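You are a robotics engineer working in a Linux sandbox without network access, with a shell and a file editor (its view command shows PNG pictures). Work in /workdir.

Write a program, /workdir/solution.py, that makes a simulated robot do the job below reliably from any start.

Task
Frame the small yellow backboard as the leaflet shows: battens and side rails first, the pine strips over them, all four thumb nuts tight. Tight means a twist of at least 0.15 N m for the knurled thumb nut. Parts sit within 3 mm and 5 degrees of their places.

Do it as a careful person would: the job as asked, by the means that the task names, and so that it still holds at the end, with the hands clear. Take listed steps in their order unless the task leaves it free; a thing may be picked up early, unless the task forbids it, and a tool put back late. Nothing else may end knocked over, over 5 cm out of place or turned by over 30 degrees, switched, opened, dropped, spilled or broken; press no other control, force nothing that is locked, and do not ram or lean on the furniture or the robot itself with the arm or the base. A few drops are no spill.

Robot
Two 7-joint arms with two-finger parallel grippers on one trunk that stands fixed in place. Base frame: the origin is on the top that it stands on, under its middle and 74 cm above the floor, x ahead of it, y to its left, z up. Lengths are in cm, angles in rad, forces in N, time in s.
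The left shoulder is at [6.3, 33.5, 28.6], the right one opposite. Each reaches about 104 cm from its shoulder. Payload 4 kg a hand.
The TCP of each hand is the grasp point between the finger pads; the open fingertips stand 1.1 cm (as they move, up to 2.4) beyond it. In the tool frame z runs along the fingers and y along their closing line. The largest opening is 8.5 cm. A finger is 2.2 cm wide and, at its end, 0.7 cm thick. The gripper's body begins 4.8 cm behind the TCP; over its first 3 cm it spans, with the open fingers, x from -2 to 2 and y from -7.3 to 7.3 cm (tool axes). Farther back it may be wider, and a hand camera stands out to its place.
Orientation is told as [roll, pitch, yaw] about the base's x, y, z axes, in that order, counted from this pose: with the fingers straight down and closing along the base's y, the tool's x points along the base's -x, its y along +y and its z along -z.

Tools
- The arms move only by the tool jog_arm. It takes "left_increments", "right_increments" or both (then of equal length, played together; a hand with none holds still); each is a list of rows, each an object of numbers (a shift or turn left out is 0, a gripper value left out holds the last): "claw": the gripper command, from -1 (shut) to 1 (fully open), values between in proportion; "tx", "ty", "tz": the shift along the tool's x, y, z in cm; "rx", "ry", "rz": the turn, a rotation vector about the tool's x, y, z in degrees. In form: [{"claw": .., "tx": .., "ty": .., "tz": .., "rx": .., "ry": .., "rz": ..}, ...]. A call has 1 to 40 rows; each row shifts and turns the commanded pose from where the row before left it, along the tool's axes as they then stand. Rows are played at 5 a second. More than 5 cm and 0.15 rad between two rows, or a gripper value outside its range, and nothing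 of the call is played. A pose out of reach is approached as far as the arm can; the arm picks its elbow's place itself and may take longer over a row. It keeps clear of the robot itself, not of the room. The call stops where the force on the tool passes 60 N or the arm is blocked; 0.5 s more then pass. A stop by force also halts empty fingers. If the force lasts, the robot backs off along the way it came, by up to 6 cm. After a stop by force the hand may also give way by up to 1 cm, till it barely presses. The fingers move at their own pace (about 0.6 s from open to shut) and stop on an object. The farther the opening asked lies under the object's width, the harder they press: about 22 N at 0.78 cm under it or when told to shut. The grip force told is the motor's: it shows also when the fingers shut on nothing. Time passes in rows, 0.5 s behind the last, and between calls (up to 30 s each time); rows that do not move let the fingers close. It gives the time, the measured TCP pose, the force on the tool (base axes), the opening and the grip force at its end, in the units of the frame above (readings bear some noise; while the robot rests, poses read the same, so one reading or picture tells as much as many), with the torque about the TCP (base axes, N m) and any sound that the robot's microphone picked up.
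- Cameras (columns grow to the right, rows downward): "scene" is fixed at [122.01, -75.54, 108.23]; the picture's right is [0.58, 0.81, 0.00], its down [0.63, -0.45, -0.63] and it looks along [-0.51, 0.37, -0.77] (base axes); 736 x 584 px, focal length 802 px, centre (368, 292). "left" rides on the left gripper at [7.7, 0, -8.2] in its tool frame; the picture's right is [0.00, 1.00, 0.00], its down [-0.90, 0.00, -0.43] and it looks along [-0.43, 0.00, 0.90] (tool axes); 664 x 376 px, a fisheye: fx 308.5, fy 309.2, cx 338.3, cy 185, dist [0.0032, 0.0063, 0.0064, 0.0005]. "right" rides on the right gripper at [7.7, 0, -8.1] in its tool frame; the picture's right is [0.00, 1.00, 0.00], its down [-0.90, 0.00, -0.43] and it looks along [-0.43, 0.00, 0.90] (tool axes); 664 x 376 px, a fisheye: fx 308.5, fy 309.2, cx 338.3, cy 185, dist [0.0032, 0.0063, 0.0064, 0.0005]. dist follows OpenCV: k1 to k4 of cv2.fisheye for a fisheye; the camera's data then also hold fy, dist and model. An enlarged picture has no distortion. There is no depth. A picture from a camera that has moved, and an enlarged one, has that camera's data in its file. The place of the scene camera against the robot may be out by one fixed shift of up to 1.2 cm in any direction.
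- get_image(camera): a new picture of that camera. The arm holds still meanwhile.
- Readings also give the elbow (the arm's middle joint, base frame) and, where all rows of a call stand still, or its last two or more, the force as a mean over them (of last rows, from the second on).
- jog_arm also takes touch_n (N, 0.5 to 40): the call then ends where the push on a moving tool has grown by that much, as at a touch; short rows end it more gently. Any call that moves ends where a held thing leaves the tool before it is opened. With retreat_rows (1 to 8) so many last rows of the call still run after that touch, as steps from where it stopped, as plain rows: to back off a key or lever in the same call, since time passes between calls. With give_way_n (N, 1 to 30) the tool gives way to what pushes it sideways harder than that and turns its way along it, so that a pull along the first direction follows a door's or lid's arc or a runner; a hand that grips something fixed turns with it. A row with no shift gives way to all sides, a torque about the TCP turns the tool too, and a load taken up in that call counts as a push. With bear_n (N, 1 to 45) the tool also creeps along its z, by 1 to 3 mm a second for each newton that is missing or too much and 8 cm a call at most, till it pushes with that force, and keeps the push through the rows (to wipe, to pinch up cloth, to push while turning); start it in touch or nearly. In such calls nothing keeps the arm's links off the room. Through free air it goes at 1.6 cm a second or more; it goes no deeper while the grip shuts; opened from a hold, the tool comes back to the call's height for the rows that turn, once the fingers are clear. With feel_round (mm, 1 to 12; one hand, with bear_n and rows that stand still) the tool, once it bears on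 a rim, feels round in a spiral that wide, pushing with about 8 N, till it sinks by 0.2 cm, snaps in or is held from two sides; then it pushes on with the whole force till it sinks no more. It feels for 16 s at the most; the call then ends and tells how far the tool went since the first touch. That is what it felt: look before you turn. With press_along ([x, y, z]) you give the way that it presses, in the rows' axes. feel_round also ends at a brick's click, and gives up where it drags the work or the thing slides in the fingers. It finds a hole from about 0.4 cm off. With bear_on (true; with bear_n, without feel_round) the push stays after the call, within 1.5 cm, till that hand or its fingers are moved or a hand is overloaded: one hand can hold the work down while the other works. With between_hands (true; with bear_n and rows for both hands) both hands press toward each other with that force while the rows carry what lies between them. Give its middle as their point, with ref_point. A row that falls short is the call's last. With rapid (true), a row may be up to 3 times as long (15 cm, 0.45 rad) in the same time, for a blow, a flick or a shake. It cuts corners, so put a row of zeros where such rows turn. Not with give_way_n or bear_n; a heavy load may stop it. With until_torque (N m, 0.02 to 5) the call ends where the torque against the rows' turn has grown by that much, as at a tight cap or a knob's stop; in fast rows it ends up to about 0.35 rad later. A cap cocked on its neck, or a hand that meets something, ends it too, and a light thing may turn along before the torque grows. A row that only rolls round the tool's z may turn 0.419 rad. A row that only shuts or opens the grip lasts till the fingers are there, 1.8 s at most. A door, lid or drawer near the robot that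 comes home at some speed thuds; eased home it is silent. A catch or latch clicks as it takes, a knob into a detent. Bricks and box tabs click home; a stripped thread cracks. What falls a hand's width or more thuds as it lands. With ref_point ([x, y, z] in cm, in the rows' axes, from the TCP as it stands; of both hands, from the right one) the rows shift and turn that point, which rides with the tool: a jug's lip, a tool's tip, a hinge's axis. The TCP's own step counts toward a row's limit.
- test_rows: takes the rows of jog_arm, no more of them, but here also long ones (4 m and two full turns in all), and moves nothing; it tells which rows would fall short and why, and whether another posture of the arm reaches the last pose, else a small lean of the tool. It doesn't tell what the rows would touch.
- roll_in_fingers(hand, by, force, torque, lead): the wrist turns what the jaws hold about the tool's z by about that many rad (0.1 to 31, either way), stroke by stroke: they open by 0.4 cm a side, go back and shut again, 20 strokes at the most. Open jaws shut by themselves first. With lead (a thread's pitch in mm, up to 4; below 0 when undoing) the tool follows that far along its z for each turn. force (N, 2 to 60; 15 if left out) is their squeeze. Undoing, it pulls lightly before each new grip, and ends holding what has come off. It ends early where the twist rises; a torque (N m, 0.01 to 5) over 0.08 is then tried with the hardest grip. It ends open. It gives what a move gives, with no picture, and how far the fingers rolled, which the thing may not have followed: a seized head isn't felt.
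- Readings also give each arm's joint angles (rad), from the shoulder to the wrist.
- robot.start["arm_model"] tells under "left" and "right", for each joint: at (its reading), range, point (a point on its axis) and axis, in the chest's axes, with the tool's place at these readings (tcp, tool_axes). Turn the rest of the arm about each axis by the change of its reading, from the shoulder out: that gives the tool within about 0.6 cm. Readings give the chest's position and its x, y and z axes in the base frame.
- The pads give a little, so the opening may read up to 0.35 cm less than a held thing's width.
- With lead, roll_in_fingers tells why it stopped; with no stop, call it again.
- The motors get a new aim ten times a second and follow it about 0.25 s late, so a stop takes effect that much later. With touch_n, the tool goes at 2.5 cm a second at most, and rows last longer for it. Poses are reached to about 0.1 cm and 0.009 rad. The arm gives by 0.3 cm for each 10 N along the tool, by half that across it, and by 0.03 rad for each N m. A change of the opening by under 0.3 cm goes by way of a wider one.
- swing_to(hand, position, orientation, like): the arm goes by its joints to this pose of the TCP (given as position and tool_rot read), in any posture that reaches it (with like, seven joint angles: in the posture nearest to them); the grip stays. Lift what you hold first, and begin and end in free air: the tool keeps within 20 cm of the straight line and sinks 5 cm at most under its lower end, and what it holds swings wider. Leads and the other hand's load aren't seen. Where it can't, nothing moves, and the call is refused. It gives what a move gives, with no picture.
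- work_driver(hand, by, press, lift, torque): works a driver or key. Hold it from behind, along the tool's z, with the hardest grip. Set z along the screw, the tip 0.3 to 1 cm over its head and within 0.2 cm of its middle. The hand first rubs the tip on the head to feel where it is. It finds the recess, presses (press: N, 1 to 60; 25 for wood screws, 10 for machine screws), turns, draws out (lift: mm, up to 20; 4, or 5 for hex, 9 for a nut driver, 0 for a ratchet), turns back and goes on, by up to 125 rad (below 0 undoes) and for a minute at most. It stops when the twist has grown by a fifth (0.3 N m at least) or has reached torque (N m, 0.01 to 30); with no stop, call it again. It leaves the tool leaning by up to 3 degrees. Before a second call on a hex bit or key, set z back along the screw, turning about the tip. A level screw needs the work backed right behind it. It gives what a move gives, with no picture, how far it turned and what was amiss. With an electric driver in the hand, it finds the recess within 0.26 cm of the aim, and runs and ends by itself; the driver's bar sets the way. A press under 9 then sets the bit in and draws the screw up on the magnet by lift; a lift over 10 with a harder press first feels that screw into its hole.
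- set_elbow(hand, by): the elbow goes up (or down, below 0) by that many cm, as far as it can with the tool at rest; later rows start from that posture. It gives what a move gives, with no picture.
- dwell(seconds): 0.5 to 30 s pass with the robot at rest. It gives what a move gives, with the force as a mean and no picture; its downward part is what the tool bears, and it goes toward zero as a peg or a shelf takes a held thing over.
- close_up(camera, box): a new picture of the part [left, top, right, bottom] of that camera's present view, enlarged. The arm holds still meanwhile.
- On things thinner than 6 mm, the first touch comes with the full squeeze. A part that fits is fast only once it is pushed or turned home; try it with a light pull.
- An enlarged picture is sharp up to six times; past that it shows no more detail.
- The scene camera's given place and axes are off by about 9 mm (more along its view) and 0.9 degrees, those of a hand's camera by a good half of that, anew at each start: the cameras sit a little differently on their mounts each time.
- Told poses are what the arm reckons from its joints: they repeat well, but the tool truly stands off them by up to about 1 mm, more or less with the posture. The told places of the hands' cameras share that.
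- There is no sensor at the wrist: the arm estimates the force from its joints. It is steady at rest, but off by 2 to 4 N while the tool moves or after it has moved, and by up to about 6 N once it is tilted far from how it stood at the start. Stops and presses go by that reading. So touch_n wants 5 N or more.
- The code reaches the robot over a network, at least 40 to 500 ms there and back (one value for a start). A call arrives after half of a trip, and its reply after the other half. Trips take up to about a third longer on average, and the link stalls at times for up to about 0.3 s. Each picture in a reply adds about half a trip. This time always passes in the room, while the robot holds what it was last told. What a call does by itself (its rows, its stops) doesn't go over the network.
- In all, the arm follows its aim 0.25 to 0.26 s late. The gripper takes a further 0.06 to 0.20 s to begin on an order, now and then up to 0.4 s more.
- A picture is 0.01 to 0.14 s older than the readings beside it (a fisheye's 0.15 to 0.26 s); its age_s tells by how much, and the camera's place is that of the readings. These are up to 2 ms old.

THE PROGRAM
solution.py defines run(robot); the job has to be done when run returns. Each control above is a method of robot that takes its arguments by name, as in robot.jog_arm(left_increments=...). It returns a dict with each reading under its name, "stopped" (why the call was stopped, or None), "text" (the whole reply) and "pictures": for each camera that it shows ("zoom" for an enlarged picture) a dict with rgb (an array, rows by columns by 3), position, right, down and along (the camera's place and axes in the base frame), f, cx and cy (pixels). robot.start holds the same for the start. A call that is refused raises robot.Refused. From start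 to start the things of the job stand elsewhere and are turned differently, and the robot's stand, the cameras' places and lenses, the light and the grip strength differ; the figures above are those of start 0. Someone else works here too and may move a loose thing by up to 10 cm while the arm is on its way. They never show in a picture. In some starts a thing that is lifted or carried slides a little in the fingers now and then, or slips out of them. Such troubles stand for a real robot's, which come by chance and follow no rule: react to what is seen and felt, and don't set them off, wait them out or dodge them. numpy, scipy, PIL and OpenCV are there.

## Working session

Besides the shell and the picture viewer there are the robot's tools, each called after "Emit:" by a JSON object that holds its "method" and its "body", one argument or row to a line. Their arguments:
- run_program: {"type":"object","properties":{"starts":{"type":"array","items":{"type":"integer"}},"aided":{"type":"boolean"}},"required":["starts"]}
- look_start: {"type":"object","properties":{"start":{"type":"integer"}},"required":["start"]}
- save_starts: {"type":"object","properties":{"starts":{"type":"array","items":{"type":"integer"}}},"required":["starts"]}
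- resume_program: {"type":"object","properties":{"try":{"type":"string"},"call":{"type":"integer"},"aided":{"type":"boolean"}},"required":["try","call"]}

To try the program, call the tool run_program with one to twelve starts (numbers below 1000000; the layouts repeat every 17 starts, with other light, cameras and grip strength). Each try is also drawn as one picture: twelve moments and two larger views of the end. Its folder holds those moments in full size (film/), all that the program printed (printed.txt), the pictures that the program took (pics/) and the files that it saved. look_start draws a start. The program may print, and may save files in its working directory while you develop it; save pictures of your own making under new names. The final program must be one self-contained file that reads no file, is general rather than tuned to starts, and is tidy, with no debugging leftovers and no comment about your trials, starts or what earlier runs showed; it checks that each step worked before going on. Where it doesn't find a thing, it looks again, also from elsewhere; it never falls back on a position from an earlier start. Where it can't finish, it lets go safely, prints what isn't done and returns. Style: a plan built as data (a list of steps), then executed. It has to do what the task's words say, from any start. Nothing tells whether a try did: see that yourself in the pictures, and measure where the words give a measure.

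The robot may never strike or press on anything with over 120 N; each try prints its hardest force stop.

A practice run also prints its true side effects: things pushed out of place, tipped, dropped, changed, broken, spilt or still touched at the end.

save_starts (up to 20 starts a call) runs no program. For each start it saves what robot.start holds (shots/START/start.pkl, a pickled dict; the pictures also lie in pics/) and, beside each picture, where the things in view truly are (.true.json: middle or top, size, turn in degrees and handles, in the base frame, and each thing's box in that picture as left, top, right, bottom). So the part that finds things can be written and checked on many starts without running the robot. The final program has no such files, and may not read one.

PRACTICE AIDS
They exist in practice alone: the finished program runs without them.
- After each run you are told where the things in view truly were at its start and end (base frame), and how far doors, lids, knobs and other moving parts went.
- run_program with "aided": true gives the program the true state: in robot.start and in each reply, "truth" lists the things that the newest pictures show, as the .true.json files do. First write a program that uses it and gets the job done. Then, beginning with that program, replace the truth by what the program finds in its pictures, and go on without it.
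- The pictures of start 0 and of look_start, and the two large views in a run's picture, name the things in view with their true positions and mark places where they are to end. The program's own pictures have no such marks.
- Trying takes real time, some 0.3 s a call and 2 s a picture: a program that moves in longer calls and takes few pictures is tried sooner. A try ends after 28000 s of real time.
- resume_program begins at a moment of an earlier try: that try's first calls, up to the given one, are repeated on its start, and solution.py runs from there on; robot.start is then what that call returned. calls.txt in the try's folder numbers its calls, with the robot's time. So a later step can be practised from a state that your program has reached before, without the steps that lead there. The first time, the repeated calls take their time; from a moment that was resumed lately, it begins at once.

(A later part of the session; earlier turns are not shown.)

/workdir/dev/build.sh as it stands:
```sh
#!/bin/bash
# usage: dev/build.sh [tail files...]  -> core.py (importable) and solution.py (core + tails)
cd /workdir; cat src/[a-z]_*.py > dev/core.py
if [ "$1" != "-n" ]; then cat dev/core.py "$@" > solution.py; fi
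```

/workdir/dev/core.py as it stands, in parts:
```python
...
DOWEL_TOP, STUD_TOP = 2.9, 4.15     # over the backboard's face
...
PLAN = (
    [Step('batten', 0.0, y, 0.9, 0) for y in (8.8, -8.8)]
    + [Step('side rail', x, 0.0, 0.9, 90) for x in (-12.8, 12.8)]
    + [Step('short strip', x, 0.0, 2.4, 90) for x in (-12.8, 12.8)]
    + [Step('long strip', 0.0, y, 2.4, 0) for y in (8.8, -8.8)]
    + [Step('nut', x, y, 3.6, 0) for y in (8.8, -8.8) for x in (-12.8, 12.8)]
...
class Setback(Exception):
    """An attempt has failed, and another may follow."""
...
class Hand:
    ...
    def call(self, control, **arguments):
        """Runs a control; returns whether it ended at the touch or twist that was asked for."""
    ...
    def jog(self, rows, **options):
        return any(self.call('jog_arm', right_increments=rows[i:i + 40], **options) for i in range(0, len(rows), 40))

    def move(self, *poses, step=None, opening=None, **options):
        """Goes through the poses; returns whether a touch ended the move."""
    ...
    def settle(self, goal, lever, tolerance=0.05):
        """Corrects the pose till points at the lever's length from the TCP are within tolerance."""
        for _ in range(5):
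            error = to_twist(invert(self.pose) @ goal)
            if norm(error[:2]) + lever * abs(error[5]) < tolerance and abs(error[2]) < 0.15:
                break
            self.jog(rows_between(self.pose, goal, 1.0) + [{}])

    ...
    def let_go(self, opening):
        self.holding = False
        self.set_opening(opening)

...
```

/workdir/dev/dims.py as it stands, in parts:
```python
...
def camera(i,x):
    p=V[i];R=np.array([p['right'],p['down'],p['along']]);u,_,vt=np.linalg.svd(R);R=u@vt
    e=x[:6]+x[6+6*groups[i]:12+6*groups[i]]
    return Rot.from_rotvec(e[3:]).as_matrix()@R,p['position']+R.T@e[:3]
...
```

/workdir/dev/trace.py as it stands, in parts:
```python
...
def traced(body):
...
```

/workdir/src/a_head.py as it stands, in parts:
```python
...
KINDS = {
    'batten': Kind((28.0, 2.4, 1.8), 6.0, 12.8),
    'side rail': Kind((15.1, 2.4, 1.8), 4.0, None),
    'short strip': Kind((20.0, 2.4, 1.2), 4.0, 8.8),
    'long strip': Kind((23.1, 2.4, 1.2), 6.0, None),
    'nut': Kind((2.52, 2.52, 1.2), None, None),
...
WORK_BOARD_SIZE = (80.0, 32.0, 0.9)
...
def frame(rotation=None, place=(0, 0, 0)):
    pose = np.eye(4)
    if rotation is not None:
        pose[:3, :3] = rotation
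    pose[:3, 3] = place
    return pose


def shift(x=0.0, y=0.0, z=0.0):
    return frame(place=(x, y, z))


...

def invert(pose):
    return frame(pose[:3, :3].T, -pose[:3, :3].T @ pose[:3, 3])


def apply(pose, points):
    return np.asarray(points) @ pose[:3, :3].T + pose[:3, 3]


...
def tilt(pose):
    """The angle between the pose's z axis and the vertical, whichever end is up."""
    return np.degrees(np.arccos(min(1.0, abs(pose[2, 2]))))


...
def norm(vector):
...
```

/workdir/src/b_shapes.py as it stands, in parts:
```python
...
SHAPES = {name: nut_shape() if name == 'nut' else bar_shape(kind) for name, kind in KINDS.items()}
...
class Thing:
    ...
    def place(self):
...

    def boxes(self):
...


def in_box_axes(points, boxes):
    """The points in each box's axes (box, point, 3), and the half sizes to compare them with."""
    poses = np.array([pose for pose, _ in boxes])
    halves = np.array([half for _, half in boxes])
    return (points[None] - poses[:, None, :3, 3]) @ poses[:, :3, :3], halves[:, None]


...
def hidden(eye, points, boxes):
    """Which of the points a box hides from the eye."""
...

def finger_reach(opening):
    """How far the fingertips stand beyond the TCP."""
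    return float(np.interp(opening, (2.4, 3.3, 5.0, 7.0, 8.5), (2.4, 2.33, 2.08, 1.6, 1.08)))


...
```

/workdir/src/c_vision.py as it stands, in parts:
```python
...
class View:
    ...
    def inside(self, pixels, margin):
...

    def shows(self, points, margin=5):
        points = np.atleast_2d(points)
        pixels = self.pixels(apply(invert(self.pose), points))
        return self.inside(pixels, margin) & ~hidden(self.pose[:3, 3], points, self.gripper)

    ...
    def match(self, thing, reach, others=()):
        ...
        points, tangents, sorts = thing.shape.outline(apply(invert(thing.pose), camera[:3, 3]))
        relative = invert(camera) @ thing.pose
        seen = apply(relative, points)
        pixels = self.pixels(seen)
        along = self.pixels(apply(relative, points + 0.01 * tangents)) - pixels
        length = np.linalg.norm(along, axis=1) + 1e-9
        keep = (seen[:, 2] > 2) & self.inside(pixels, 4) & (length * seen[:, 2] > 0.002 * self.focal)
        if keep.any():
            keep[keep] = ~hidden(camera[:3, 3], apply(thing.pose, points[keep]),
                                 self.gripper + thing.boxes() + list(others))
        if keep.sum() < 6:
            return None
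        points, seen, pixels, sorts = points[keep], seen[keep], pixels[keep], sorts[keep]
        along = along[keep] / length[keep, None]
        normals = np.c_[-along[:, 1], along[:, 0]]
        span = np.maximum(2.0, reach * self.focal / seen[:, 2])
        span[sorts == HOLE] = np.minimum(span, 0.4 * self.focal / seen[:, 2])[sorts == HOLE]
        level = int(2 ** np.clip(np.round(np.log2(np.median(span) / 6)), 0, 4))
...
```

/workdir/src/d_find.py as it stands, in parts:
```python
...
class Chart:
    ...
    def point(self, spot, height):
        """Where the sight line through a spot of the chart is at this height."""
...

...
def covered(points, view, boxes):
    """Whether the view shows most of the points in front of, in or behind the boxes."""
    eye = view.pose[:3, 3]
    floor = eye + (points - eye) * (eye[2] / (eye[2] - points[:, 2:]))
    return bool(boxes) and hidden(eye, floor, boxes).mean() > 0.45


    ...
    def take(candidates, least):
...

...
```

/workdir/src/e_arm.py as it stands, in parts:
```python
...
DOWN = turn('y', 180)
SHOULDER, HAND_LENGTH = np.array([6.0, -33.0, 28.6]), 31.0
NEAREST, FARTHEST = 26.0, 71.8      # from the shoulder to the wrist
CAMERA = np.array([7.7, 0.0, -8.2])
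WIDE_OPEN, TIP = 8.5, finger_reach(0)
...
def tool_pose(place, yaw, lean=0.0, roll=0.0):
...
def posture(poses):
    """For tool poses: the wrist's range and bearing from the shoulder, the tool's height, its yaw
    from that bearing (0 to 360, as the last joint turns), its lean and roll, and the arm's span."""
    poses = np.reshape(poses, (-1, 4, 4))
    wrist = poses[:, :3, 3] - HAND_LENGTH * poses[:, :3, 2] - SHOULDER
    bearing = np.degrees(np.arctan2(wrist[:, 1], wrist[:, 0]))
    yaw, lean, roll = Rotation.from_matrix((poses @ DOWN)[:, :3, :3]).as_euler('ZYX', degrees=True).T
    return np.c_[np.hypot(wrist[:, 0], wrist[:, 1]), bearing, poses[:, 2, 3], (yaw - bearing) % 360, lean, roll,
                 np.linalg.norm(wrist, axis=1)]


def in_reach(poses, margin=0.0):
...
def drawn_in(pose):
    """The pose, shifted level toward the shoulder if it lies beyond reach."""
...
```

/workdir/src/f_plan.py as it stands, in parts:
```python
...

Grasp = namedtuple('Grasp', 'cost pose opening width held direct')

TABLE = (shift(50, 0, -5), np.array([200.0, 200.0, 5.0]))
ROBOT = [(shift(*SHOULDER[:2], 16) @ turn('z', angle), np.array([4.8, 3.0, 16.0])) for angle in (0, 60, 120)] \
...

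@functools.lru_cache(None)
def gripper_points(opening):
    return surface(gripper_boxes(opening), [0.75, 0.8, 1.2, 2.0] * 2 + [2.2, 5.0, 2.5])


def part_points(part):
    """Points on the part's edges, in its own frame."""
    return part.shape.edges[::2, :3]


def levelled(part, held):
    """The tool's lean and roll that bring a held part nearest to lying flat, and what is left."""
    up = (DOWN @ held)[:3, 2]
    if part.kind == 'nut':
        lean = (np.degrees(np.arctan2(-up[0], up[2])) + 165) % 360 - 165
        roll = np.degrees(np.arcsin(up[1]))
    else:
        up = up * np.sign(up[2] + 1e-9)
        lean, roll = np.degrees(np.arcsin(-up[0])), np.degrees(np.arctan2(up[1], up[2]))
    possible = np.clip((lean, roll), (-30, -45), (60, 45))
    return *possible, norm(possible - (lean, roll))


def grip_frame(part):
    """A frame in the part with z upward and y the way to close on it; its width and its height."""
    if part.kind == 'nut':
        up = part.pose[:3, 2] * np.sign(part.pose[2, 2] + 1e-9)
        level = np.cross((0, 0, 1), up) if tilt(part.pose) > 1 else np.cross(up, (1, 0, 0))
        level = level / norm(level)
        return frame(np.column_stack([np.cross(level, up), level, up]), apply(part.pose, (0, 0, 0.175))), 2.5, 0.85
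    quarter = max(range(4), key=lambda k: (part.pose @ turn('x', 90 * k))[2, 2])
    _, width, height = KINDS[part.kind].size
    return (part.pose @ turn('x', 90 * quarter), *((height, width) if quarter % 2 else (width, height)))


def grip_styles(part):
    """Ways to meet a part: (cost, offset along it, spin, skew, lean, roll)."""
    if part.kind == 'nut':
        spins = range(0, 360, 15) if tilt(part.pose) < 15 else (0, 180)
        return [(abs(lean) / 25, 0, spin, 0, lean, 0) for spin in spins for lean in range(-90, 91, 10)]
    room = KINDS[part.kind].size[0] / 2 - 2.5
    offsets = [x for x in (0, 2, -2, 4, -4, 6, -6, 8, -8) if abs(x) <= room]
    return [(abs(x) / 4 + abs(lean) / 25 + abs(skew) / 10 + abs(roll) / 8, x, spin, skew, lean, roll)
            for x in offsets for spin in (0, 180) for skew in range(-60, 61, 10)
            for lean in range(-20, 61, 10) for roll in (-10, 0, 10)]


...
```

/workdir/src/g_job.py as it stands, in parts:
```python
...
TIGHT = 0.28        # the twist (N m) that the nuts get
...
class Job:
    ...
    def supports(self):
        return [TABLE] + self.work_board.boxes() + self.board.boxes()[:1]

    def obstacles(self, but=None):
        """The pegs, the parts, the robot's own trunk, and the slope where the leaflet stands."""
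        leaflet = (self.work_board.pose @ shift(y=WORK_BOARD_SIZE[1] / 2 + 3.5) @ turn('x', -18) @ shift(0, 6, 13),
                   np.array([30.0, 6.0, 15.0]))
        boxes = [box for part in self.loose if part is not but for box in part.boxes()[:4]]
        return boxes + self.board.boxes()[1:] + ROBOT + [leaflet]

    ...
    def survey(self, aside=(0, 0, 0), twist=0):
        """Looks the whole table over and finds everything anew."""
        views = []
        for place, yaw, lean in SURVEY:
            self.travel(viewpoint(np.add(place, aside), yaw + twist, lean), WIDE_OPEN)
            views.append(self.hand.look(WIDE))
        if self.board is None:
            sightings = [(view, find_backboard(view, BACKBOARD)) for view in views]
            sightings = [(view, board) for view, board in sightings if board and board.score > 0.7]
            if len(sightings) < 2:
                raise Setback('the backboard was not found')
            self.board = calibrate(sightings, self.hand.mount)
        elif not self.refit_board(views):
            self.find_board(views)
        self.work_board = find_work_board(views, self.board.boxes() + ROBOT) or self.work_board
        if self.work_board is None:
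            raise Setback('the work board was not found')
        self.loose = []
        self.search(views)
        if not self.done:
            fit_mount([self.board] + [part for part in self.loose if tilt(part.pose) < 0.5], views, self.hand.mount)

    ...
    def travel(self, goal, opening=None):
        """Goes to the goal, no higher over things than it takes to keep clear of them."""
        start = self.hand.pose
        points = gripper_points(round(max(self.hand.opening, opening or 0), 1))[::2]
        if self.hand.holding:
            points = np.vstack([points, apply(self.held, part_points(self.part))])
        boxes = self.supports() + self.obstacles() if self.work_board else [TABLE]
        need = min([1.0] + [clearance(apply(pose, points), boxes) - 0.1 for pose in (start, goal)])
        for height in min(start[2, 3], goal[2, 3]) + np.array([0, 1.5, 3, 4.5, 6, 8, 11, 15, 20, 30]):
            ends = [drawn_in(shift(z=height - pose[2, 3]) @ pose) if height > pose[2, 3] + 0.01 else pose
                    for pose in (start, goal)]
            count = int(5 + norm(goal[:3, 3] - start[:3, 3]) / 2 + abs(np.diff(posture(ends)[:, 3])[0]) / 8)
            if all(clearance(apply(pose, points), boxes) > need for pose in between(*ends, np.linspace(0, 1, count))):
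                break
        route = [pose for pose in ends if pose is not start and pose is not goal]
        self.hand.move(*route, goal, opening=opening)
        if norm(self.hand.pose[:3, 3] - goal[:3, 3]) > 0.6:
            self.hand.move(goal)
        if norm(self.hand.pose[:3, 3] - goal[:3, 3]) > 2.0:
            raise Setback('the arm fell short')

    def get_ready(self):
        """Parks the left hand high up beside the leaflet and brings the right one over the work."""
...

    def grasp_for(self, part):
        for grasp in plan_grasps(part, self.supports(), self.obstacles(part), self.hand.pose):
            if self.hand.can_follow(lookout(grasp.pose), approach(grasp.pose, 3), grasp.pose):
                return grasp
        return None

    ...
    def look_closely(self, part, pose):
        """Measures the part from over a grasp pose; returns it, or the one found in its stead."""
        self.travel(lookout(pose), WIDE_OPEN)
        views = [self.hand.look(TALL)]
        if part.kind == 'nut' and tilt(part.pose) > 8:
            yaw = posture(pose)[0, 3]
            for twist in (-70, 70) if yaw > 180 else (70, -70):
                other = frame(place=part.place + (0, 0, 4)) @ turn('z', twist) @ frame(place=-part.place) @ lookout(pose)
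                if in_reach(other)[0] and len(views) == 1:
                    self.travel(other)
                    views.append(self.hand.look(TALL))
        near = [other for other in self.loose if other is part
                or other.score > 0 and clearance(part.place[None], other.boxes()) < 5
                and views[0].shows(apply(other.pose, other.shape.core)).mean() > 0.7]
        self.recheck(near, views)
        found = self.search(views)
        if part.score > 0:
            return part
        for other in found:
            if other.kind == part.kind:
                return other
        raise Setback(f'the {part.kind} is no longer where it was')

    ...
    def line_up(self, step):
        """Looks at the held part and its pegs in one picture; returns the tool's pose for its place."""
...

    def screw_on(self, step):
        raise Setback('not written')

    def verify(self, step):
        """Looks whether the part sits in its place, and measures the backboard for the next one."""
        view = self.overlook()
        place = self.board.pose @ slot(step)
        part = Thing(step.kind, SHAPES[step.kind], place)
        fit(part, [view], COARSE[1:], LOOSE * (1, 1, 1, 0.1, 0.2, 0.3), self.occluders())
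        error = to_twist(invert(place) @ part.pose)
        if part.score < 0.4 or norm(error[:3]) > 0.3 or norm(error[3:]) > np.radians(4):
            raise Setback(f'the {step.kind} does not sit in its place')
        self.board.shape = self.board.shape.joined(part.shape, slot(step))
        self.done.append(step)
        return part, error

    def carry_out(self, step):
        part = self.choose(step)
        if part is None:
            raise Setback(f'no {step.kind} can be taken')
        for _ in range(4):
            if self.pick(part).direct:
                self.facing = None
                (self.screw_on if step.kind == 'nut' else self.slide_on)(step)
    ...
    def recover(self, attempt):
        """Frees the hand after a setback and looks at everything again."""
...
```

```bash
        except Setback as e: P(' !!',name,e); raise
        if after: P(after(self,r,*a))
        return r
    setattr(Job,name,f)
_wrap('get_ready')
_wrap('survey',lambda s,r,*a:'SURVEY mount'+F(to_twist(s.hand.mount),3)+' '+D(s.board)+' '+D(s.work_board)+'\n  '+'\n  '.join(D(p) for p in s.loose))
def _save(s,step):
    _pk.dump(dict(board=s.board.pose,wb=s.work_board.pose,loose=[(p.kind,p.pose,p.score) for p in s.loose],done=[PLAN.index(d) for d in s.done],mount=s.hand.mount),open(f'state{_N[0]}.pkl','wb'))
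    return f'=== STEP {PLAN.index(step)} {step} after call {_N[0]}'
_wrap('carry_out',before=_save)
_wrap('grasp_for',lambda s,g,p:f' grasp {D(p)} -> '+(f'c{g.cost:.1f} {TP(g.pose)} o{g.opening} direct={g.direct}' if g else 'None'))
_wrap('recheck',lambda s,r,ps,v:' recheck '+'; '.join(D(p) for p in ps))
_wrap('search',lambda s,r,v:' search '+'; '.join(D(p) for p in r)+' missing '+str(s.missing()))
_wrap('measure_held',lambda s,r,v:' held '+F(s.held[:3,3])+' rot'+F(np.degrees(to_twist(nearest_twin(s.held@(DOWN if s.held[2,2]<0 else np.eye(4)),np.eye(4)))[3:]),2)+f' s{r.score:.2f}',lambda s,v:' held before '+F(s.held[:3,3]))
_wrap('line_up',lambda s,r,st:' line_up '+TP(r)+' vs board '+TP(s.seat(st)))
_wrap('overlook',lambda s,r:' overlook '+D(s.board))
_wrap('verify',lambda s,r,st:' VERIFIED '+D(r[0])+' err'+F(r[1],3) if r else ' VERIFIED')
_wrap('set_down',lambda s,r:' set down '+D(s.part)); _wrap('pick'); _wrap('recover',before=lambda s,*a:'RECOVER')
def restore(job,file):
    d=_pk.load(open(file,'rb')); job.hand.mount[:]=d['mount']; sh=BACKBOARD
    job.done=[PLAN[i] for i in d['done']]
    for st in job.done: sh=sh.joined(SHAPES[st.kind],slot(st))
    job.board=Thing('backboard',sh,d['board'],1); job.work_board=Thing('work board',WORK_BOARD,d['wb'],1)
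    job.loose=[Thing(k,SHAPES[k],p,s) for k,p,s in d['loose']]; _JOB[0]=job
_run=run
def traced(body):
    def run(robot):
        try: body(_Spy(robot))
        except BaseException as e:
            P(_tb.format_exc()); print('CRASH',repr(e)[:200])
        finally:
            for p in _PICS: p['pic']=dict(p['pic'],rgb=cv2.imencode('.jpg',p['pic']['rgb'][...,::-1],[1,96])[1])
            _pk.dump(_PICS,open('views.pkl','wb')); P('END real %.0f cpu %.0f'%(_tm.time()-_T0,_tm.process_time()))
    return run
run=traced(_run)
E
dev/build.sh -n
cat > dev/t4.py <<'E'
from off import *
class R: start={}
for s in range(17):
    T=truth(s); j=Job(R()); 
    for k,c,y,t in T:
        if k=='backboard': j.board=Thing(k,BACKBOARD,shift(*c[:2],1.8)@turn('z',y),1)
        elif k=='work': j.work_board=Thing(k,WORK_BOARD,shift(*c[:2],.9)@turn('z',y),1)
    for k,c,y,t in T:
        if k in SHAPES:
            opts=[frame(place=c)@turn('z',y)@turn('x',t),frame(place=c)@turn('z',y)@turn('x',-t)] if k!='nut' else [frame(place=c)@turn('z',a)@turn('x',t) for a in (0,-90)]
            if 0<t<10 and k!='nut': opts=[frame(place=c)@turn('z',y)@turn('y',a)@turn('x',b) for a in np.arange(-t,t+.1,.5) for b in (-1,1)*np.array(np.sqrt(t*t-a*a))]
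            P=max(opts,key=lambda P:clearance(apply(P,SHAPES[k].edges[:,:3]),j.supports()))
            j.loose.append(Thing(k,SHAPES[k],P,1))
    now=tool_pose((52,-20,25),150); o=f'L{s}'; t0=time.time()
    for st in PLAN:
        j.hand.readings={'right_position':now[:3,3],'right_tool_rot':[0,0,2.6]}
        p=j.choose(st)
        if p is None: o+=f' [{st.kind} NONE]'; continue
        g=plan_grasps(p,j.supports(),j.obstacles(p),now)[0]; j.loose.remove(p)
        q=posture(g.pose)[0]
        if not g.direct:
            L=next(plan_landings(p,g.held,g.width,j.work_board,j.obstacles(),g.pose),None)
            sk=(heading(g.pose@g.held)-heading(p.pose)+90)%180-90
            o+=f' {p.kind[:2]}({p.place[0]:.0f} c{g.cost:.1f} x{norm(g.held[:2,3]):.0f} y{q[3]+q[1]:.0f} l{q[4]:.0f} r{q[5]:.0f} sk{sk:.0f} o{g.opening}>'+('None' if L is None else '%.0f,%.0f'%tuple((L@g.held)[:2,3]))+')'
        elif g.cost>1: o+=f' {p.kind[:2]}(D c{g.cost:.1f} o{g.opening})'
        j.board.shape=j.board.shape.joined(p.shape,slot(st))
    print(o,'%.0fs'%(time.time()-t0))
E
python3 dev/t4.py
```

```text
Still running in the background as job /tmp/bash_jobs.1000/cc8e3bffb324 (pid 2295)./workdir/dev/core.py:1175: UserWarning: Gimbal lock detected. Setting third angle to zero since it is not possible to uniquely determine all angles.
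  grasps = plan_grasps(part, self.supports(), self.obstacles(part), self.hand.pose)
/workdir/dev/core.py:939: UserWarning: Gimbal lock detected. Setting third angle to zero since it is not possible to uniquely determine all angles.
  for index in sorted(np.nonzero(in_reach(poses))[0], key=lambda i: costs[i])[:500]:
/workdir/dev/t4.py:19: UserWarning: Gimbal lock detected. Setting third angle to zero since it is not possible to uniquely determine all angles.
  g=plan_grasps(p,j.supports(),j.obstacles(p),now)[0]; j.loose.remove(p)
```

```bash
cd /workdir; kill -- -$(cat /tmp/bash_jobs.1000/cc8e3bffb324/pid); sleep 1; cat /tmp/bash_jobs.1000/cc8e3bffb324/stdout; python3 - <<'E'
s=open('src/e_arm.py').read()
s=s.replace("""    yaw, lean, roll = Rotation.from_matrix((poses @ DOWN)[:, :3, :3]).as_euler('ZYX', degrees=True).T
""","""    axes = poses @ DOWN
    yaw, lean, roll = np.degrees([np.arctan2(axes[:, 1, 0], axes[:, 0, 0]), np.arcsin(np.clip(-axes[:, 2, 0], -1, 1)),
                                  np.arctan2(axes[:, 2, 1], axes[:, 2, 2])])
""")
open('src/e_arm.py','w').write(s)
E
dev/build.sh -n; sed -i 's/for s in range(17):/for s in [int(a) for a in sys.argv[1:]] or range(17):/; s/%(time.time()-t0))$/%(time.time()-t0),flush=True)/' dev/t4.py; timeout 200 python3 -m cProfile -s cumtime dev/t4.py 1 | head -25
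```

```text
L1 si(27 c2.7 x0 y101 l10 r0 sk0 o4.2>32,-18) si(76 c2.5 x0 y90 l-10 r0 sk0 o4.2>72,-17) sh(22 c2.6 x0 y270 l-10 r0 sk0 o4.2>27,-12) sh(82 c4.1 x0 y90 l-20 r-10 sk-3 o4.2>72,-17) lo(16 c2.9 x0 y270 l-20 r0 sk0 o4.2>28,-14) lo(88 c6.7 x0 y250 l30 r10 sk-25 o5.2>72,-20) 47s
         7030924 function calls (7015804 primitive calls) in 47.788 seconds

   Ordered by: cumulative time

   ncalls  tottime  percall  cumtime  percall filename:lineno(function)
    389/1    0.004    0.000   47.794   47.794 {built-in method builtins.exec}
        1    0.006    0.006   47.794   47.794 t4.py:1(<module>)
       34    0.345    0.010   46.050    1.354 core.py:932(plan_grasps)
    18803    4.937    0.000   35.884    0.002 core.py:238(clearance)
    23091    0.051    0.000   34.107    0.001 {built-in method builtins.min}
    14046    0.495    0.000   34.055    0.002 core.py:954(<genexpr>)
       12    0.005    0.000   26.719    2.227 core.py:1171(choose)
    56986   22.025    0.000   22.025    0.000 {method 'reduce' of 'numpy.ufunc' objects}
    18990    0.037    0.000   15.489    0.001 {method 'max' of 'numpy.ndarray' objects}
    18990    0.019    0.000   15.452    0.001 _methods.py:41(_amax)
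    30920    2.080    0.000    8.658    0.000 _linalg.py:2623(norm)
   126861    1.455    0.000    7.355    0.000 core.py:911(grip_pose)
    18803    6.423    0.000    6.771    0.000 core.py:231(in_box_axes)
   133162    0.998    0.000    5.035    0.000 core.py:712(tool_pose)
     4965    0.007    0.000    3.812    0.001 {built-in method builtins.next}
   399703    2.421    0.000    3.446    0.000 core.py:57(turn)
     9561    0.041    0.000    2.884    0.000 core.py:950(<genexpr>)
   870375    1.725    0.000    2.389    0.000 _twodim_base_impl.py:176(eye)
   470665    0.572    0.000    1.936    0.000 core.py:45(frame)
```

```bash
cd /workdir; python3 - <<'E'
s=open('src/b_shapes.py').read()
a=s.index('def in_box_axes('); b=s.index('def finger_reach(')
s=s[:a]+'''class Boxes:
    """Boxes, each a pose and half sizes, packed for quick tests of many points."""

    def __init__(self, boxes):
        self.into = np.array([invert(pose)[:3] for pose, _ in boxes], np.float32).reshape(-1, 3, 4)
        self.halves = np.array([half for _, half in boxes], np.float32).reshape(-1, 3, 1)

    def local(self, points):
        """The points in each box's axes, by box, axis and point."""
        points = np.vstack([np.transpose(points), np.ones(len(points))]).astype(np.float32)
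        return (self.into.reshape(-1, 4) @ points).reshape(-1, 3, points.shape[1])

    def clearance(self, points):
        """The least gap between the points and the boxes, below 0 if a point lies inside."""
        return float((np.abs(self.local(points)) - self.halves).max(axis=1).min(initial=np.inf))

    def hide(self, eye, points):
        """Which of the points are hidden from the eye."""
        start = self.local([eye])
        ray = self.local(points) - start + 1e-6
        near, far = (0.04 - self.halves - start) / ray, (self.halves - 0.04 - start) / ray
        enter, leave = np.minimum(near, far).max(axis=1), np.maximum(near, far).min(axis=1)
        return ((enter < leave) & (enter < 1) & (leave > 0)).any(axis=0)


'''+s[b:]
open('src/b_shapes.py','w').write(s)

s=open('src/a_head.py').read()
s=s.replace('''def invert(pose):
    return frame(pose[:3, :3].T, -pose[:3, :3].T @ pose[:3, 3])''','''def invert(pose):
    return np.linalg.inv(pose)''')
open('src/a_head.py','w').write(s)

s=open('src/b_shapes.py').read()
s=s.replace("self.into = np.array([invert(pose)[:3] for pose, _ in boxes], np.float32).reshape(-1, 3, 4)","self.into = invert(np.reshape([pose for pose, _ in boxes], (-1, 4, 4)))[:, :3].astype(np.float32)")
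open('src/b_shapes.py','w').write(s)

s=open('src/c_vision.py').read()
s=s.replace("~hidden(self.pose[:3, 3], points, self.gripper)","~Boxes(self.gripper).hide(self.pose[:3, 3], points)")
s=s.replace("""~hidden(camera[:3, 3], apply(thing.pose, points[keep]),
                                 self.gripper + thing.boxes() + list(others))""","""~Boxes(self.gripper + thing.boxes() + list(others)).hide(
                camera[:3, 3], apply(thing.pose, points[keep]))""")
open('src/c_vision.py','w').write(s)
s=open('src/d_find.py').read()
s=s.replace("return bool(boxes) and hidden(eye, floor, boxes).mean() > 0.45","return Boxes(boxes).hide(eye, floor).mean() > 0.45")
open('src/d_find.py','w').write(s)
s=open('src/e_arm.py').read()
s=s.replace("26.0, 71.8","26.0, 72.5")
open('src/e_arm.py','w').write(s)

s=open('src/f_plan.py').read()
a=s.index('def grip_styles(')
s=s[:a]+'''@functools.lru_cache(None)
def grip_styles(kind, flat, height):
    """Ways to meet a part: their costs, and the tool's poses in the part's grip frame.

    The second pose is the one that the fingers square the part up to as they close.
    """
    if kind == 'nut':
        styles = [Style(0, spin, 0, lean, 0)
                  for spin in range(0, 360, 15 if flat else 180) for lean in range(-90, 91, 10)]
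    else:
        offsets = [x for x in range(-8, 9, 2) if abs(x) <= KINDS[kind].size[0] / 2 - 2.5]
        styles = [Style(*style) for style in itertools.product(
            offsets, (0, 180), range(-60, 61, 10), range(-20, 61, 10), (-10, 0, 10))]

    def pose(x, spin, skew, lean, roll):
        if kind == 'nut':
            return tool_pose((0, 0, 0), spin, lean) @ shift(z=0.525 - TIP)
        rise = 1.1 * abs(np.sin(np.radians(lean))) + 1.2 * abs(np.sin(np.radians(roll)))
        return tool_pose((x, 0, 0.25 + rise - height / 2), spin + skew, lean, roll) @ shift(z=-TIP)

    costs = np.abs(styles) @ (1 / 4, 0, 1 / 10, 1 / 25, 1 / 8)
    return (styles, costs, np.array([pose(*style) for style in styles]),
            np.array([pose(*style._replace(skew=0, roll=0)) for style in styles]))


def approach(pose, distance):
    """The pose, raised in the plane of the fingers."""
    up = np.array([0, 0, 1]) - pose[2, 1] * pose[:3, 1]
    return frame(place=distance * up / norm(up)) @ pose


def lookout(pose):
    """Where the hand stands to look at a part that it is about to take."""
    return drawn_in(shift(z=2.0) @ pose @ shift(z=-11.0))


def roomiest(pose, up, across, width, supports, obstacles):
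    """The best (ease, opening, shift upward) for a grasp, or None if the fingers have no room."""
    options = []
    for margin in (0.9, 0.6, 0.35):
        opening = round(min(WIDE_OPEN, across + 2 * margin), 1)
        points = apply(pose, np.vstack([gripper_points(opening), gripper_points(round(width, 1))]))
        lift = next((lift for lift in (0, 0.15, 0.3, 0.45) if supports.clearance(points + lift * up) > 0.13), None)
        if lift is not None:
            room = min(obstacles.clearance(points + height * up) for height in (lift, lift + 1.5))
            if room > 0.05:
                options.append((min(room, margin, 0.6) - lift, opening, lift * up))
                if options[-1][0] >= 0.6:
                    break
    return max(options, key=lambda option: option[0], default=None)


def plan_grasps(part, supports, obstacles, present):
    """Yields grasps that are in reach and clear of everything else, the cheapest first.

    A direct grasp holds the part fit to be put in its place; any other only fetches it.
    """
    base, width, height = grip_frame(part)
    styles, costs, poses, squared = grip_styles(part.kind, tilt(part.pose) < 15, height)
    if height > width:
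        base = base @ shift(z=0.9)
    poses, helds = base @ poses, invert(base @ squared) @ part.pose
    if part.kind == 'nut':
        direct = [part.pose[2, 2] > 0.99 and style.lean == 0 for style in styles]
    else:
        direct = [height < width and abs(x) <= 2 and abs(lean) <= 10 and skew == roll == 0
                  for x, _, skew, lean, roll in styles]
    costs = costs + 2 * np.logical_not(direct) + abs(posture(poses)[:, 3] - posture(present)[0, 3]) / 500
    waiting = []
    for index in sorted(np.nonzero(in_reach(poses))[0], key=lambda i: costs[i])[:600]:
        while waiting and waiting[0].cost <= costs[index]:
            yield waiting.pop(0)
        pose, held, skew = poses[index], helds[index], np.radians(styles[index].skew)
        up = -pose[:3, 2] if part.kind == 'nut' else base[:3, 2]
        best = roomiest(pose, up, (width + 2.2 * abs(np.sin(skew))) / np.cos(skew), width, supports, obstacles)
        if best:
            ease, opening, lift = best
            pose, held = frame(place=lift) @ pose, frame(place=-lift @ pose[:3, :3]) @ held
            sweeps = skew and obstacles.clearance(apply(pose @ held, part_points(part))) < 0
            cost = costs[index] + 5 * (0.6 - ease) + 1.5 * sweeps + levelled(part, held)[2] / 8
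            waiting = sorted(waiting + [Grasp(cost, pose, opening, width, held, direct[index])],
                             key=lambda grasp: grasp.cost)
    yield from waiting


def plan_landings(part, held, width, work_board, obstacles, present):
    """Yields tool poses that lay a held part on a free spot of the work board, handy to take it from."""
    lean, roll, _ = levelled(part, held)
    own = apply(held, part_points(part))
    points = np.vstack([own, gripper_points(round(width + 1.6, 1))])
    half = np.array(WORK_BOARD_SIZE[:2]) / 2
    spots = apply(work_board.pose, [(x, y, 0) for x in np.arange(-half[0], half[0], 1.5)
                                    for y in np.arange(-half[1] + 2.5, half[1] - 2, 1.5)])
    spots = np.array([frame(place=spot) for spot in spots])
    spots = spots[in_reach(spots @ tool_pose((0, 0, 2.6), 200), 3.5)]
    poses = []
    for yaw in range(0, 360, 15):
        pose = tool_pose((0, 0, 0), yaw, lean, roll)
        poses.append(spots @ shift(*-(pose @ held)[:2, 3], 0.12 - apply(pose, points)[:, 2].min()) @ pose)
    poses = np.concatenate(poses)
    poses = poses[in_reach(poses, 1.0)]
    costs = (np.linalg.norm((poses @ held - present @ held)[:, :2, 3], axis=1) / 12
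             + abs(posture(poses)[:, 3] - posture(present)[0, 3]) / 60)
    poses, onto_board = poses[np.argsort(costs)], invert(work_board.pose)
    for room in (2.8, 2.0, 1.2):
        for pose in poses:
            lying = apply(pose, own[::3])
            if ((abs(apply(onto_board, lying)[:, :2]) < half - 0.4 * room).all()
                    and obstacles.clearance(lying) > room and obstacles.clearance(apply(pose, points)) > 0.6):
                yield pose

'''
s=s.replace("Grasp = namedtuple(","Style = namedtuple('Style', 'offset spin skew lean roll')\nGrasp = namedtuple(")
open('src/f_plan.py','w').write(s)

s=open('src/g_job.py').read()
s=s.replace("return [TABLE] + self.work_board.boxes() + self.board.boxes()[:1]","return Boxes([TABLE] + (self.work_board.boxes() + self.board.boxes()[:1] if self.work_board else []))")
s=s.replace('''        leaflet = (self''','''        if self.work_board is None:
            return Boxes(ROBOT)
        leaflet = (self''')
s=s.replace("return boxes + self.board.boxes()[1:] + ROBOT + [leaflet]","return Boxes(boxes + self.board.boxes()[1:] + ROBOT + [leaflet])")
s=s.replace("""        boxes = self.supports() + self.obstacles() if self.work_board else [TABLE]
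        need = min([1.0] + [clearance(apply(pose, points), boxes) - 0.1 for pose in (start, goal)])
""","""        around = self.supports(), self.obstacles()

        def room(pose):
            return min(boxes.clearance(apply(pose, points)) for boxes in around)

        need = min(1.0, room(start) - 0.1, room(goal) - 0.1)
""")
s=s.replace("if all(clearance(apply(pose, points), boxes) > need for","if all(room(pose) > need for")
s=s.replace("""        for grasp in plan_grasps(part, self.supports(), self.obstacles(part), self.hand.pose):
            if""","""        for grasp in itertools.islice(self.grasps(part), 25):
            if""")
s=s.replace("""    def grasp_for(self, part):""","""    def grasps(self, part):
        return plan_grasps(part, self.supports(), self.obstacles(part), self.hand.pose)

    def grasp_for(self, part):""")
s=s.replace("""                grasps = plan_grasps(part, self.supports(), self.obstacles(part), self.hand.pose)
                options += [(grasps[0].cost + norm(part.place - place) / 30, part)] if grasps else []""","""                options += [(grasp.cost + norm(part.place - place) / 30, part)
                            for grasp in itertools.islice(self.grasps(part), 1)]""")
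s=s.replace("clearance(part.place[None], other.boxes()) < 5","Boxes(other.boxes()).clearance([part.place]) < 5")
open('src/g_job.py','w').write(s)
s=open('dev/t4.py').read()
s=s.replace("clearance(apply(P,SHAPES[k].edges[:,:3]),j.supports())","j.supports().clearance(apply(P,SHAPES[k].edges[:,:3]))").replace("plan_grasps(p,j.supports(),j.obstacles(p),now)[0]","next(plan_grasps(p,j.supports(),j.obstacles(p),now))")
open('dev/t4.py','w').write(s)
E
dev/build.sh -n;  timeout 400 python3 dev/t4.py
```

```text
L0 sh(82 c4.1 x0 y90 l-0 r-10 sk0 o4.2>74,-20) lo(17 c3.9 x2 y94 l30 r0 sk0 o4.2>32,-14) lo(90 c6.5 x0 y129 l30 r-10 sk25 o5.2>74,-20) nu(27 c3.2 x0 y150 l-10 r0 sk0 o4.3>36,-30) 3s
L1 sh(82 c4.1 x0 y90 l-0 r-10 sk0 o4.2>74,-20) lo(D c1.0 o4.2) lo(88 c6.1 x0 y260 l40 r10 sk-16 o4.6>74,-20) 0s
L2 sh(82 c4.1 x0 y90 l-0 r-10 sk0 o4.2>74,-20) lo(92 c9.5 x5 y140 l37 r-10 sk39 o6.8>74,-20) lo(10 c9.5 x0 y261 l-20 r-0 sk-10 o3.4>24,-10) 3s
L3 sh(82 c4.1 x0 y90 l-0 r-10 sk0 o4.2>74,-20) lo(88 c7.7 x0 y251 l30 r10 sk-35 o5.8>74,-20) nu(42 c2.8 x0 y90 l-31 r0 sk0 o4.3>42,-30) nu(62 c4.5 x0 y90 l-30 r0 sk0 o4.3>74,-30) 0s
L4 sh(82 c4.1 x0 y96 l-0 r-10 sk0 o4.2>74,-22) lo(D c1.0 o4.2) lo(97 c5.4 x1 y156 l57 r-1 sk10 o4.6>74,-20) 0s
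L5 si(D c1.9 o4.2) sh(84 c3.4 x0 y251 l30 r0 sk0 o4.2>74,-20) lo(11 c6.1 x0 y252 l-14 r5 sk-23 o5.2>24,-10) lo(91 c7.1 x0 y249 l40 r10 sk-26 o5.2>74,-20) nu(29 c3.2 x0 y120 l-10 r0 sk0 o4.3>34,-28) 1s
L6 sh(D c1.1 o4.2) sh(82 c4.1 x0 y90 l-0 r-10 sk0 o4.2>74,-20) lo(98 c10.4 x1 y160 l60 r0 sk60 o8.5>74,-20) 0s
L7 sh(83 c4.1 x0 y89 l-0 r-10 sk0 o4.2>74,-22) lo(9 c3.5 x0 y255 l-10 r0 sk-10 o4.0>26,-11) lo(92 c7.4 x0 y224 l45 r-6 sk-27 o5.2>74,-20) nu(47 c4.0 x0 y90 l-23 r0 sk0 o3.7>48,-30) nu(42 c4.4 x0 y90 l-30 r0 sk0 o4.3>34,-28) 0s
L8 sh(23 c3.0 x0 y275 l-20 r0 sk0 o4.2>32,-18) sh(82 c4.1 x0 y90 l-0 r-10 sk0 o4.2>72,-17) lo(98 c7.4 x1 y158 l56 r4 sk30 o5.8>74,-20) 0s
L9 sh(82 c4.1 x0 y90 l-0 r-10 sk0 o4.2>74,-20) lo(11 c4.1 x0 y255 l-19 r5 sk-3 o4.2>26,-11) lo(93 c5.0 x0 y227 l36 r4 sk-6 o4.2>74,-20) nu(63 c2.7 x0 y270 l37 r0 sk0 o4.3>63,-30) nu(28 c3.2 x0 y135 l-10 r0 sk0 o4.3>34,-28) nu(47 c4.4 x0 y90 l-30 r0 sk0 o4.3>34,-28) 0s
L10 sh(82 c4.1 x0 y90 l-0 r-10 sk0 o4.2>74,-20) lo(D c1.0 o4.2) lo(92 c5.1 x0 y248 l40 r10 sk-6 o4.2>74,-20) 0s
L11 sh(86 c5.7 x0 y263 l30 r10 sk-15 o4.6>74,-22) lo(D c1.0 o4.2) lo(90 c7.1 x0 y251 l40 r10 sk-26 o5.2>74,-20) nu(11 c4.1 x0 y180 l55 r0 sk0 o4.3>18,-6) 0s
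L12 sh(82 c4.1 x0 y90 l-0 r-10 sk0 o4.2>74,-20) lo(D c1.0 o4.2) lo(90 c5.7 x0 y246 l30 r10 sk-15 o4.6>74,-20) nu(12 c4.3 x0 y210 l-20 r0 sk0 o4.3>18,-6) 0s
L13 ba(70 c4.1 x0 y178 l-0 r-10 sk0 o4.2>50,-26) sh(D c1.1 o4.2) sh(81 c3.4 x0 y258 l30 r0 sk0 o4.2>33,-20) lo(8 c3.8 x0 y175 l43 r0 sk0 o4.2>27,-12) lo(88 c6.1 x0 y260 l40 r10 sk-16 o4.6>30,-14) nu(22 c4.3 x0 y150 l-20 r0 sk0 o4.3>34,-28) 1s
L14 si(78 c2.9 x0 y90 l-20 r0 sk0 o3.6>74,-21) sh(83 c4.1 x0 y92 l-0 r-10 sk0 o4.2>74,-22) lo(D c1.0 o4.2) lo(89 c6.7 x0 y250 l30 r10 sk-25 o5.2>74,-21) nu(64 c2.8 x0 y90 l-26 r0 sk0 o4.3>63,-31) nu(24 c4.3 x0 y135 l-20 r0 sk0 o4.3>34,-28) 1s
L15 si(78 c2.9 x0 y92 l-20 r0 sk0 o4.2>73,-18) sh(96 c10.9 x1 y164 l53 r5 sk50 o8.2>73,-21) lo(17 c3.4 x2 y270 l-20 r0 sk0 o4.2>29,-15) lo(88 c7.1 x0 y257 l40 r10 sk-26 o5.2>33,-18) nu(40 c2.8 x0 y90 l-24 r0 sk0 o4.3>39,-31) 1s
L16 sh(82 c4.1 x0 y90 l-0 r-10 sk0 o4.2>74,-20) lo(D c1.0 o4.2) lo(94 c8.0 x0 y154 l44 r5 sk40 o6.8>74,-29) 0s
```

```bash
cd /workdir; python3 - <<'E'
s=open('src/g_job.py').read()
s=s.replace("""    def screw_on(self, step):
        raise Setback('not written')
""","""    def screw_on(self, step):
        \"\"\"Sets the held nut on its stud and turns it down till it is tight.\"\"\"
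        hand, travel = self.hand, STUD_TOP - step.z + 0.6
        for _ in range(3):
            seat = self.line_up(step)
            above = shift(z=travel + 0.3) @ seat
            hand.move(shift(z=hand.pose[2, 3] - above[2, 3]) @ above, above, step=0.6)
            hand.settle(above, 0, 0.03)
            hand.jog([{}] * 5, bear_n=5.0)
            if hand.pose[2, 3] - seat[2, 3] > travel - 0.2:
                hand.jog([{}] * 5, bear_n=8.0, feel_round=3.0)
            if hand.pose[2, 3] - seat[2, 3] < travel - 0.2:
                break
            hand.move(shift(z=1.0) @ hand.pose, step=0.5)
        else:
            raise Setback('the nut does not go onto its stud')
        hand.holding = False
        for _ in range(5):
            if hand.call('roll_in_fingers', hand='right', by=31, force=15, torque=TIGHT, lead=1.0):
                break
        hand.let_go(self.width + 1.4)
        hand.move(shift(z=4.0) @ hand.pose, step=1.5)
""")
open('src/g_job.py','w').write(s)
E
cat > dev/x1.py <<'E'
def _body(robot):
    job=Job(robot); job.get_ready(); job.survey()
    for step in PLAN[:9]:
        for attempt in range(3):
            try:
                if attempt: job.recover(attempt)
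                job.carry_out(step); break
            except Setback as e: print(step.kind,e)
        else: return
run=traced(_body)
E
dev/build.sh dev/trace.py dev/x1.py
```

```text
(no output)
```

Emit:
{"method": "run_program", "body": {
  "starts": [35,40,36,47]
}}

```text
start 35: the program ran to its end; ended at 953 s after 422 calls; force stops 0; side effects: frame nut1 is still touched; picture: runs/011_start35/film.png
truly, at the start (base frame, cm): small yellow backboard middle [52.0, -12.5, 3.4], turned 0.0 degrees; yellow frame batten middle [33.0, -17.0, 1.8], turned 90.0 degrees; yellow frame batten middle [71.0, -17.0, 1.8], turned 90.0 degrees; brown side rail middle [27.3, -22.1, 1.8], turned -79.0 degrees; brown side rail middle [76.5, -17.0, 1.8], turned 90.0 degrees; short pine cover strip middle [22.0, -17.0, 1.5], turned 90.0 degrees; short pine cover strip middle [82.0, -17.0, 1.5], turned 90.0 degrees; long pine cover strip middle [16.5, -17.0, 1.5], turned 90.0 degrees; long pine cover strip middle [87.5, -17.0, 1.5], turned 90.0 degrees; knurled thumb nut middle [43.4, -25.6, 1.5], turned 73.0 degrees; knurled thumb nut middle [46.8, -31.9, 1.5], turned -175.0 degrees; knurled thumb nut middle [57.6, -35.3, 0.6], turned 59.0 degrees; knurled thumb nut middle [57.8, -28.1, 1.5], turned 79.0 degrees; picture frame leaflet middle [57.0, 12.2, 13.3], turned 3.0 degrees; frame work board middle [52.0, -17.0, 0.5], turned 0.0 degrees
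truly, at the end (base frame, cm): small yellow backboard middle [51.5, -12.2, 3.4], turned -2.0 degrees; yellow frame batten middle [51.2, -21.0, 2.7], turned -2.0 degrees; yellow frame batten middle [51.8, -3.5, 2.7], turned 178.0 degrees; brown side rail middle [38.7, -11.9, 2.7], turned 88.0 degrees; brown side rail middle [64.3, -12.7, 2.7], turned 88.0 degrees; short pine cover strip middle [38.7, -11.8, 4.2], turned 88.0 degrees; short pine cover strip middle [64.3, -12.6, 4.2], turned 88.0 degrees; long pine cover strip middle [51.8, -3.5, 4.2], turned -2.0 degrees; long pine cover strip middle [51.2, -21.0, 4.2], turned -2.0 degrees; knurled thumb nut middle [38.9, -3.1, 5.4], turned -50.0 degrees; knurled thumb nut middle [38.7, -2.8, 7.3], turned -121.0 degrees; knurled thumb nut middle [57.6, -35.3, 0.6], turned 59.0 degrees; knurled thumb nut middle [57.8, -28.1, 1.5], turned 79.0 degrees; frame work board middle [52.0, -17.0, 0.5], turned 0.0 degrees; picture frame leaflet middle [57.0, 12.2, 13.3], turned 3.0 degrees
batten the batten does not sit squarely in the fingers
nut the nut does not sit in its place
nut the nut does not go onto its stud
nut the nut does not go onto its stud

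start 40: the program ran to its end; ended at 518 s after 306 calls; force stops 0; side effects: frame cover2 is still touched; picture: runs/011_start40/film.png
truly, at the start (base frame, cm): small yellow backboard middle [52.0, -12.5, 3.4], turned 0.0 degrees; yellow frame batten middle [33.0, -17.0, 1.8], turned 90.0 degrees; yellow frame batten middle [71.0, -17.0, 1.8], turned 90.0 degrees; brown side rail middle [27.5, -17.0, 1.8], turned 90.0 degrees; brown side rail middle [76.6, -24.6, 1.8], turned -98.0 degrees; short pine cover strip middle [22.8, -20.1, 1.5], turned 96.0 degrees; short pine cover strip middle [82.0, -17.0, 1.5], turned 90.0 degrees; long pine cover strip middle [14.0, -9.1, 1.5], turned -102.0 degrees; long pine cover strip middle [98.5, -14.4, 0.6], turned 100.0 degrees; knurled thumb nut middle [43.6, -30.8, 1.5], turned 104.0 degrees; knurled thumb nut middle [36.7, -35.7, 0.6], turned 128.0 degrees; knurled thumb nut middle [69.1, -36.0, 0.6], turned 5.0 degrees; knurled thumb nut middle [54.8, -32.1, 1.5], turned 161.0 degrees; picture frame leaflet middle [58.9, 14.4, 13.3], turned -6.0 degrees; frame work board middle [52.0, -17.0, 0.5], turned 0.0 degrees
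truly, at the end (base frame, cm): small yellow backboard middle [46.5, -13.2, 3.4], turned -3.0 degrees; yellow frame batten middle [45.9, -22.0, 2.7], turned -3.0 degrees; yellow frame batten middle [46.9, -4.3, 2.7], turned 177.0 degrees; brown side rail middle [33.7, -12.4, 2.7], turned -93.0 degrees; brown side rail middle [59.3, -13.8, 2.7], turned -93.0 degrees; short pine cover strip middle [33.7, -12.5, 4.2], turned 87.0 degrees; short pine cover strip middle [59.3, -14.0, 4.2], turned 87.0 degrees; long pine cover strip middle [47.0, -4.4, 4.2], turned 177.0 degrees; long pine cover strip middle [101.5, -10.8, 0.6], turned 86.0 degrees; knurled thumb nut middle [43.6, -30.8, 1.5], turned 104.0 degrees; knurled thumb nut middle [36.7, -35.7, 0.6], turned 128.0 degrees; knurled thumb nut middle [69.1, -36.0, 0.6], turned 5.0 degrees; knurled thumb nut middle [54.8, -32.1, 1.5], turned 161.0 degrees; picture frame leaflet middle [58.9, 14.4, 13.3], turned -6.0 degrees
side rail the part slipped out of the fingers
long strip the fingers missed the long strip
long strip the fingers missed the long strip
long strip the fingers missed the long strip

start 36: the program ran to its end; ended at 446 s after 279 calls; force stops 0; side effects: none; picture: runs/011_start36/film.png
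truly, at the start (base frame, cm): small yellow backboard middle [52.0, -12.5, 3.4], turned 0.0 degrees; yellow frame batten middle [33.0, -17.0, 1.8], turned 90.0 degrees; yellow frame batten middle [71.0, -17.0, 1.8], turned 90.0 degrees; brown side rail middle [27.5, -17.0, 1.8], turned 90.0 degrees; brown side rail middle [76.2, -18.5, 1.8], turned 95.0 degrees; short pine cover strip middle [22.0, -17.0, 1.5], turned 90.0 degrees; short pine cover strip middle [82.0, -17.0, 1.5], turned 90.0 degrees; long pine cover strip middle [10.4, -15.2, 1.2], turned -89.0 degrees; long pine cover strip middle [92.4, -14.3, 1.4], turned -74.0 degrees; knurled thumb nut middle [39.1, -35.7, 0.6], turned 124.0 degrees; knurled thumb nut middle [32.4, -35.2, 0.6], turned -121.0 degrees; knurled thumb nut middle [67.3, -35.7, 0.6], turned 120.0 degrees; knurled thumb nut middle [61.3, -30.5, 1.5], turned 83.0 degrees; picture frame leaflet middle [58.5, 14.6, 13.3], turned 5.0 degrees; frame work board middle [52.0, -17.0, 0.5], turned 0.0 degrees
truly, at the end (base frame, cm): small yellow backboard middle [51.9, -12.4, 3.4], turned -1.0 degrees; yellow frame batten middle [51.7, -21.2, 2.7], turned -1.0 degrees; yellow frame batten middle [52.0, -3.6, 2.7], turned 179.0 degrees; brown side rail middle [39.1, -12.2, 2.7], turned -91.0 degrees; brown side rail middle [64.7, -12.6, 2.7], turned 89.0 degrees; short pine cover strip middle [39.1, -12.2, 4.2], turned -91.0 degrees; short pine cover strip middle [64.7, -12.5, 4.2], turned 89.0 degrees; long pine cover strip middle [10.4, -15.2, 1.2], turned -89.0 degrees; long pine cover strip middle [95.0, -13.2, 0.6], turned -94.0 degrees; knurled thumb nut middle [39.1, -35.7, 0.6], turned 124.0 degrees; knurled thumb nut middle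 [32.4, -35.2, 0.6], turned -121.0 degrees; knurled thumb nut middle [67.3, -35.7, 0.6], turned 120.0 degrees; knurled thumb nut middle [61.3, -30.5, 1.5], turned 83.0 degrees; frame work board middle [52.0, -17.0, 0.5], turned 0.0 degrees; picture frame leaflet middle [58.5, 14.6, 13.3], turned 5.0 degrees
short strip the fingers missed the short strip
long strip there is no way to take the long strip
long strip the arm fell short
long strip the fingers missed the long strip

start 47: the program ran to its end; ended at 707 s after 303 calls; force stops 0; side effects: none; picture: runs/011_start47/film.png
truly, at the start (base frame, cm): small yellow backboard middle [52.0, -12.5, 3.4], turned 0.0 degrees; yellow frame batten middle [33.0, -17.0, 1.8], turned 90.0 degrees; yellow frame batten middle [70.4, -35.2, 0.9], turned 178.0 degrees; brown side rail middle [27.5, -17.0, 1.8], turned 90.0 degrees; brown side rail middle [74.8, -10.1, 1.8], turned 93.0 degrees; short pine cover strip middle [22.0, -17.0, 1.5], turned 90.0 degrees; short pine cover strip middle [81.4, -8.9, 1.5], turned -102.0 degrees; long pine cover strip middle [7.6, -17.7, 1.3], turned 175.0 degrees; long pine cover strip middle [87.5, -17.0, 1.5], turned 90.0 degrees; knurled thumb nut middle [22.2, -29.8, 1.5], turned -110.0 degrees; knurled thumb nut middle [44.5, -32.1, 1.5], turned -5.0 degrees; knurled thumb nut middle [68.5, -29.5, 1.5], turned -87.0 degrees; knurled thumb nut middle [73.6, -21.0, 1.5], turned 74.0 degrees; picture frame leaflet middle [42.2, 14.3, 13.3], turned -3.0 degrees; frame work board middle [52.0, -17.0, 0.5], turned 0.0 degrees
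truly, at the end (base frame, cm): small yellow backboard middle [52.4, -12.6, 3.4], turned 0.0 degrees; yellow frame batten middle [52.5, -3.8, 2.7], turned 180.0 degrees; yellow frame batten middle [52.4, -21.5, 2.7], turned 180.0 degrees; brown side rail middle [39.6, -12.6, 2.7], turned -90.0 degrees; brown side rail middle [65.2, -12.7, 2.7], turned 90.0 degrees; short pine cover strip middle [39.6, -12.6, 4.2], turned 90.0 degrees; short pine cover strip middle [65.2, -12.6, 4.2], turned 90.0 degrees; long pine cover strip middle [52.5, -3.9, 4.2], turned 0.0 degrees; long pine cover strip middle [52.4, -21.4, 4.2], turned 0.0 degrees; knurled thumb nut middle [22.2, -29.8, 1.5], turned -110.0 degrees; knurled thumb nut middle [39.6, -3.8, 5.4], turned -27.0 degrees; knurled thumb nut middle [68.5, -29.5, 1.5], turned -87.0 degrees; knurled thumb nut middle [73.6, -21.0, 1.5], turned 74.0 degrees; frame work board middle [52.0, -17.0, 0.5], turned 0.0 degrees; picture frame leaflet middle [42.2, 14.3, 13.3], turned -3.0 degrees
```

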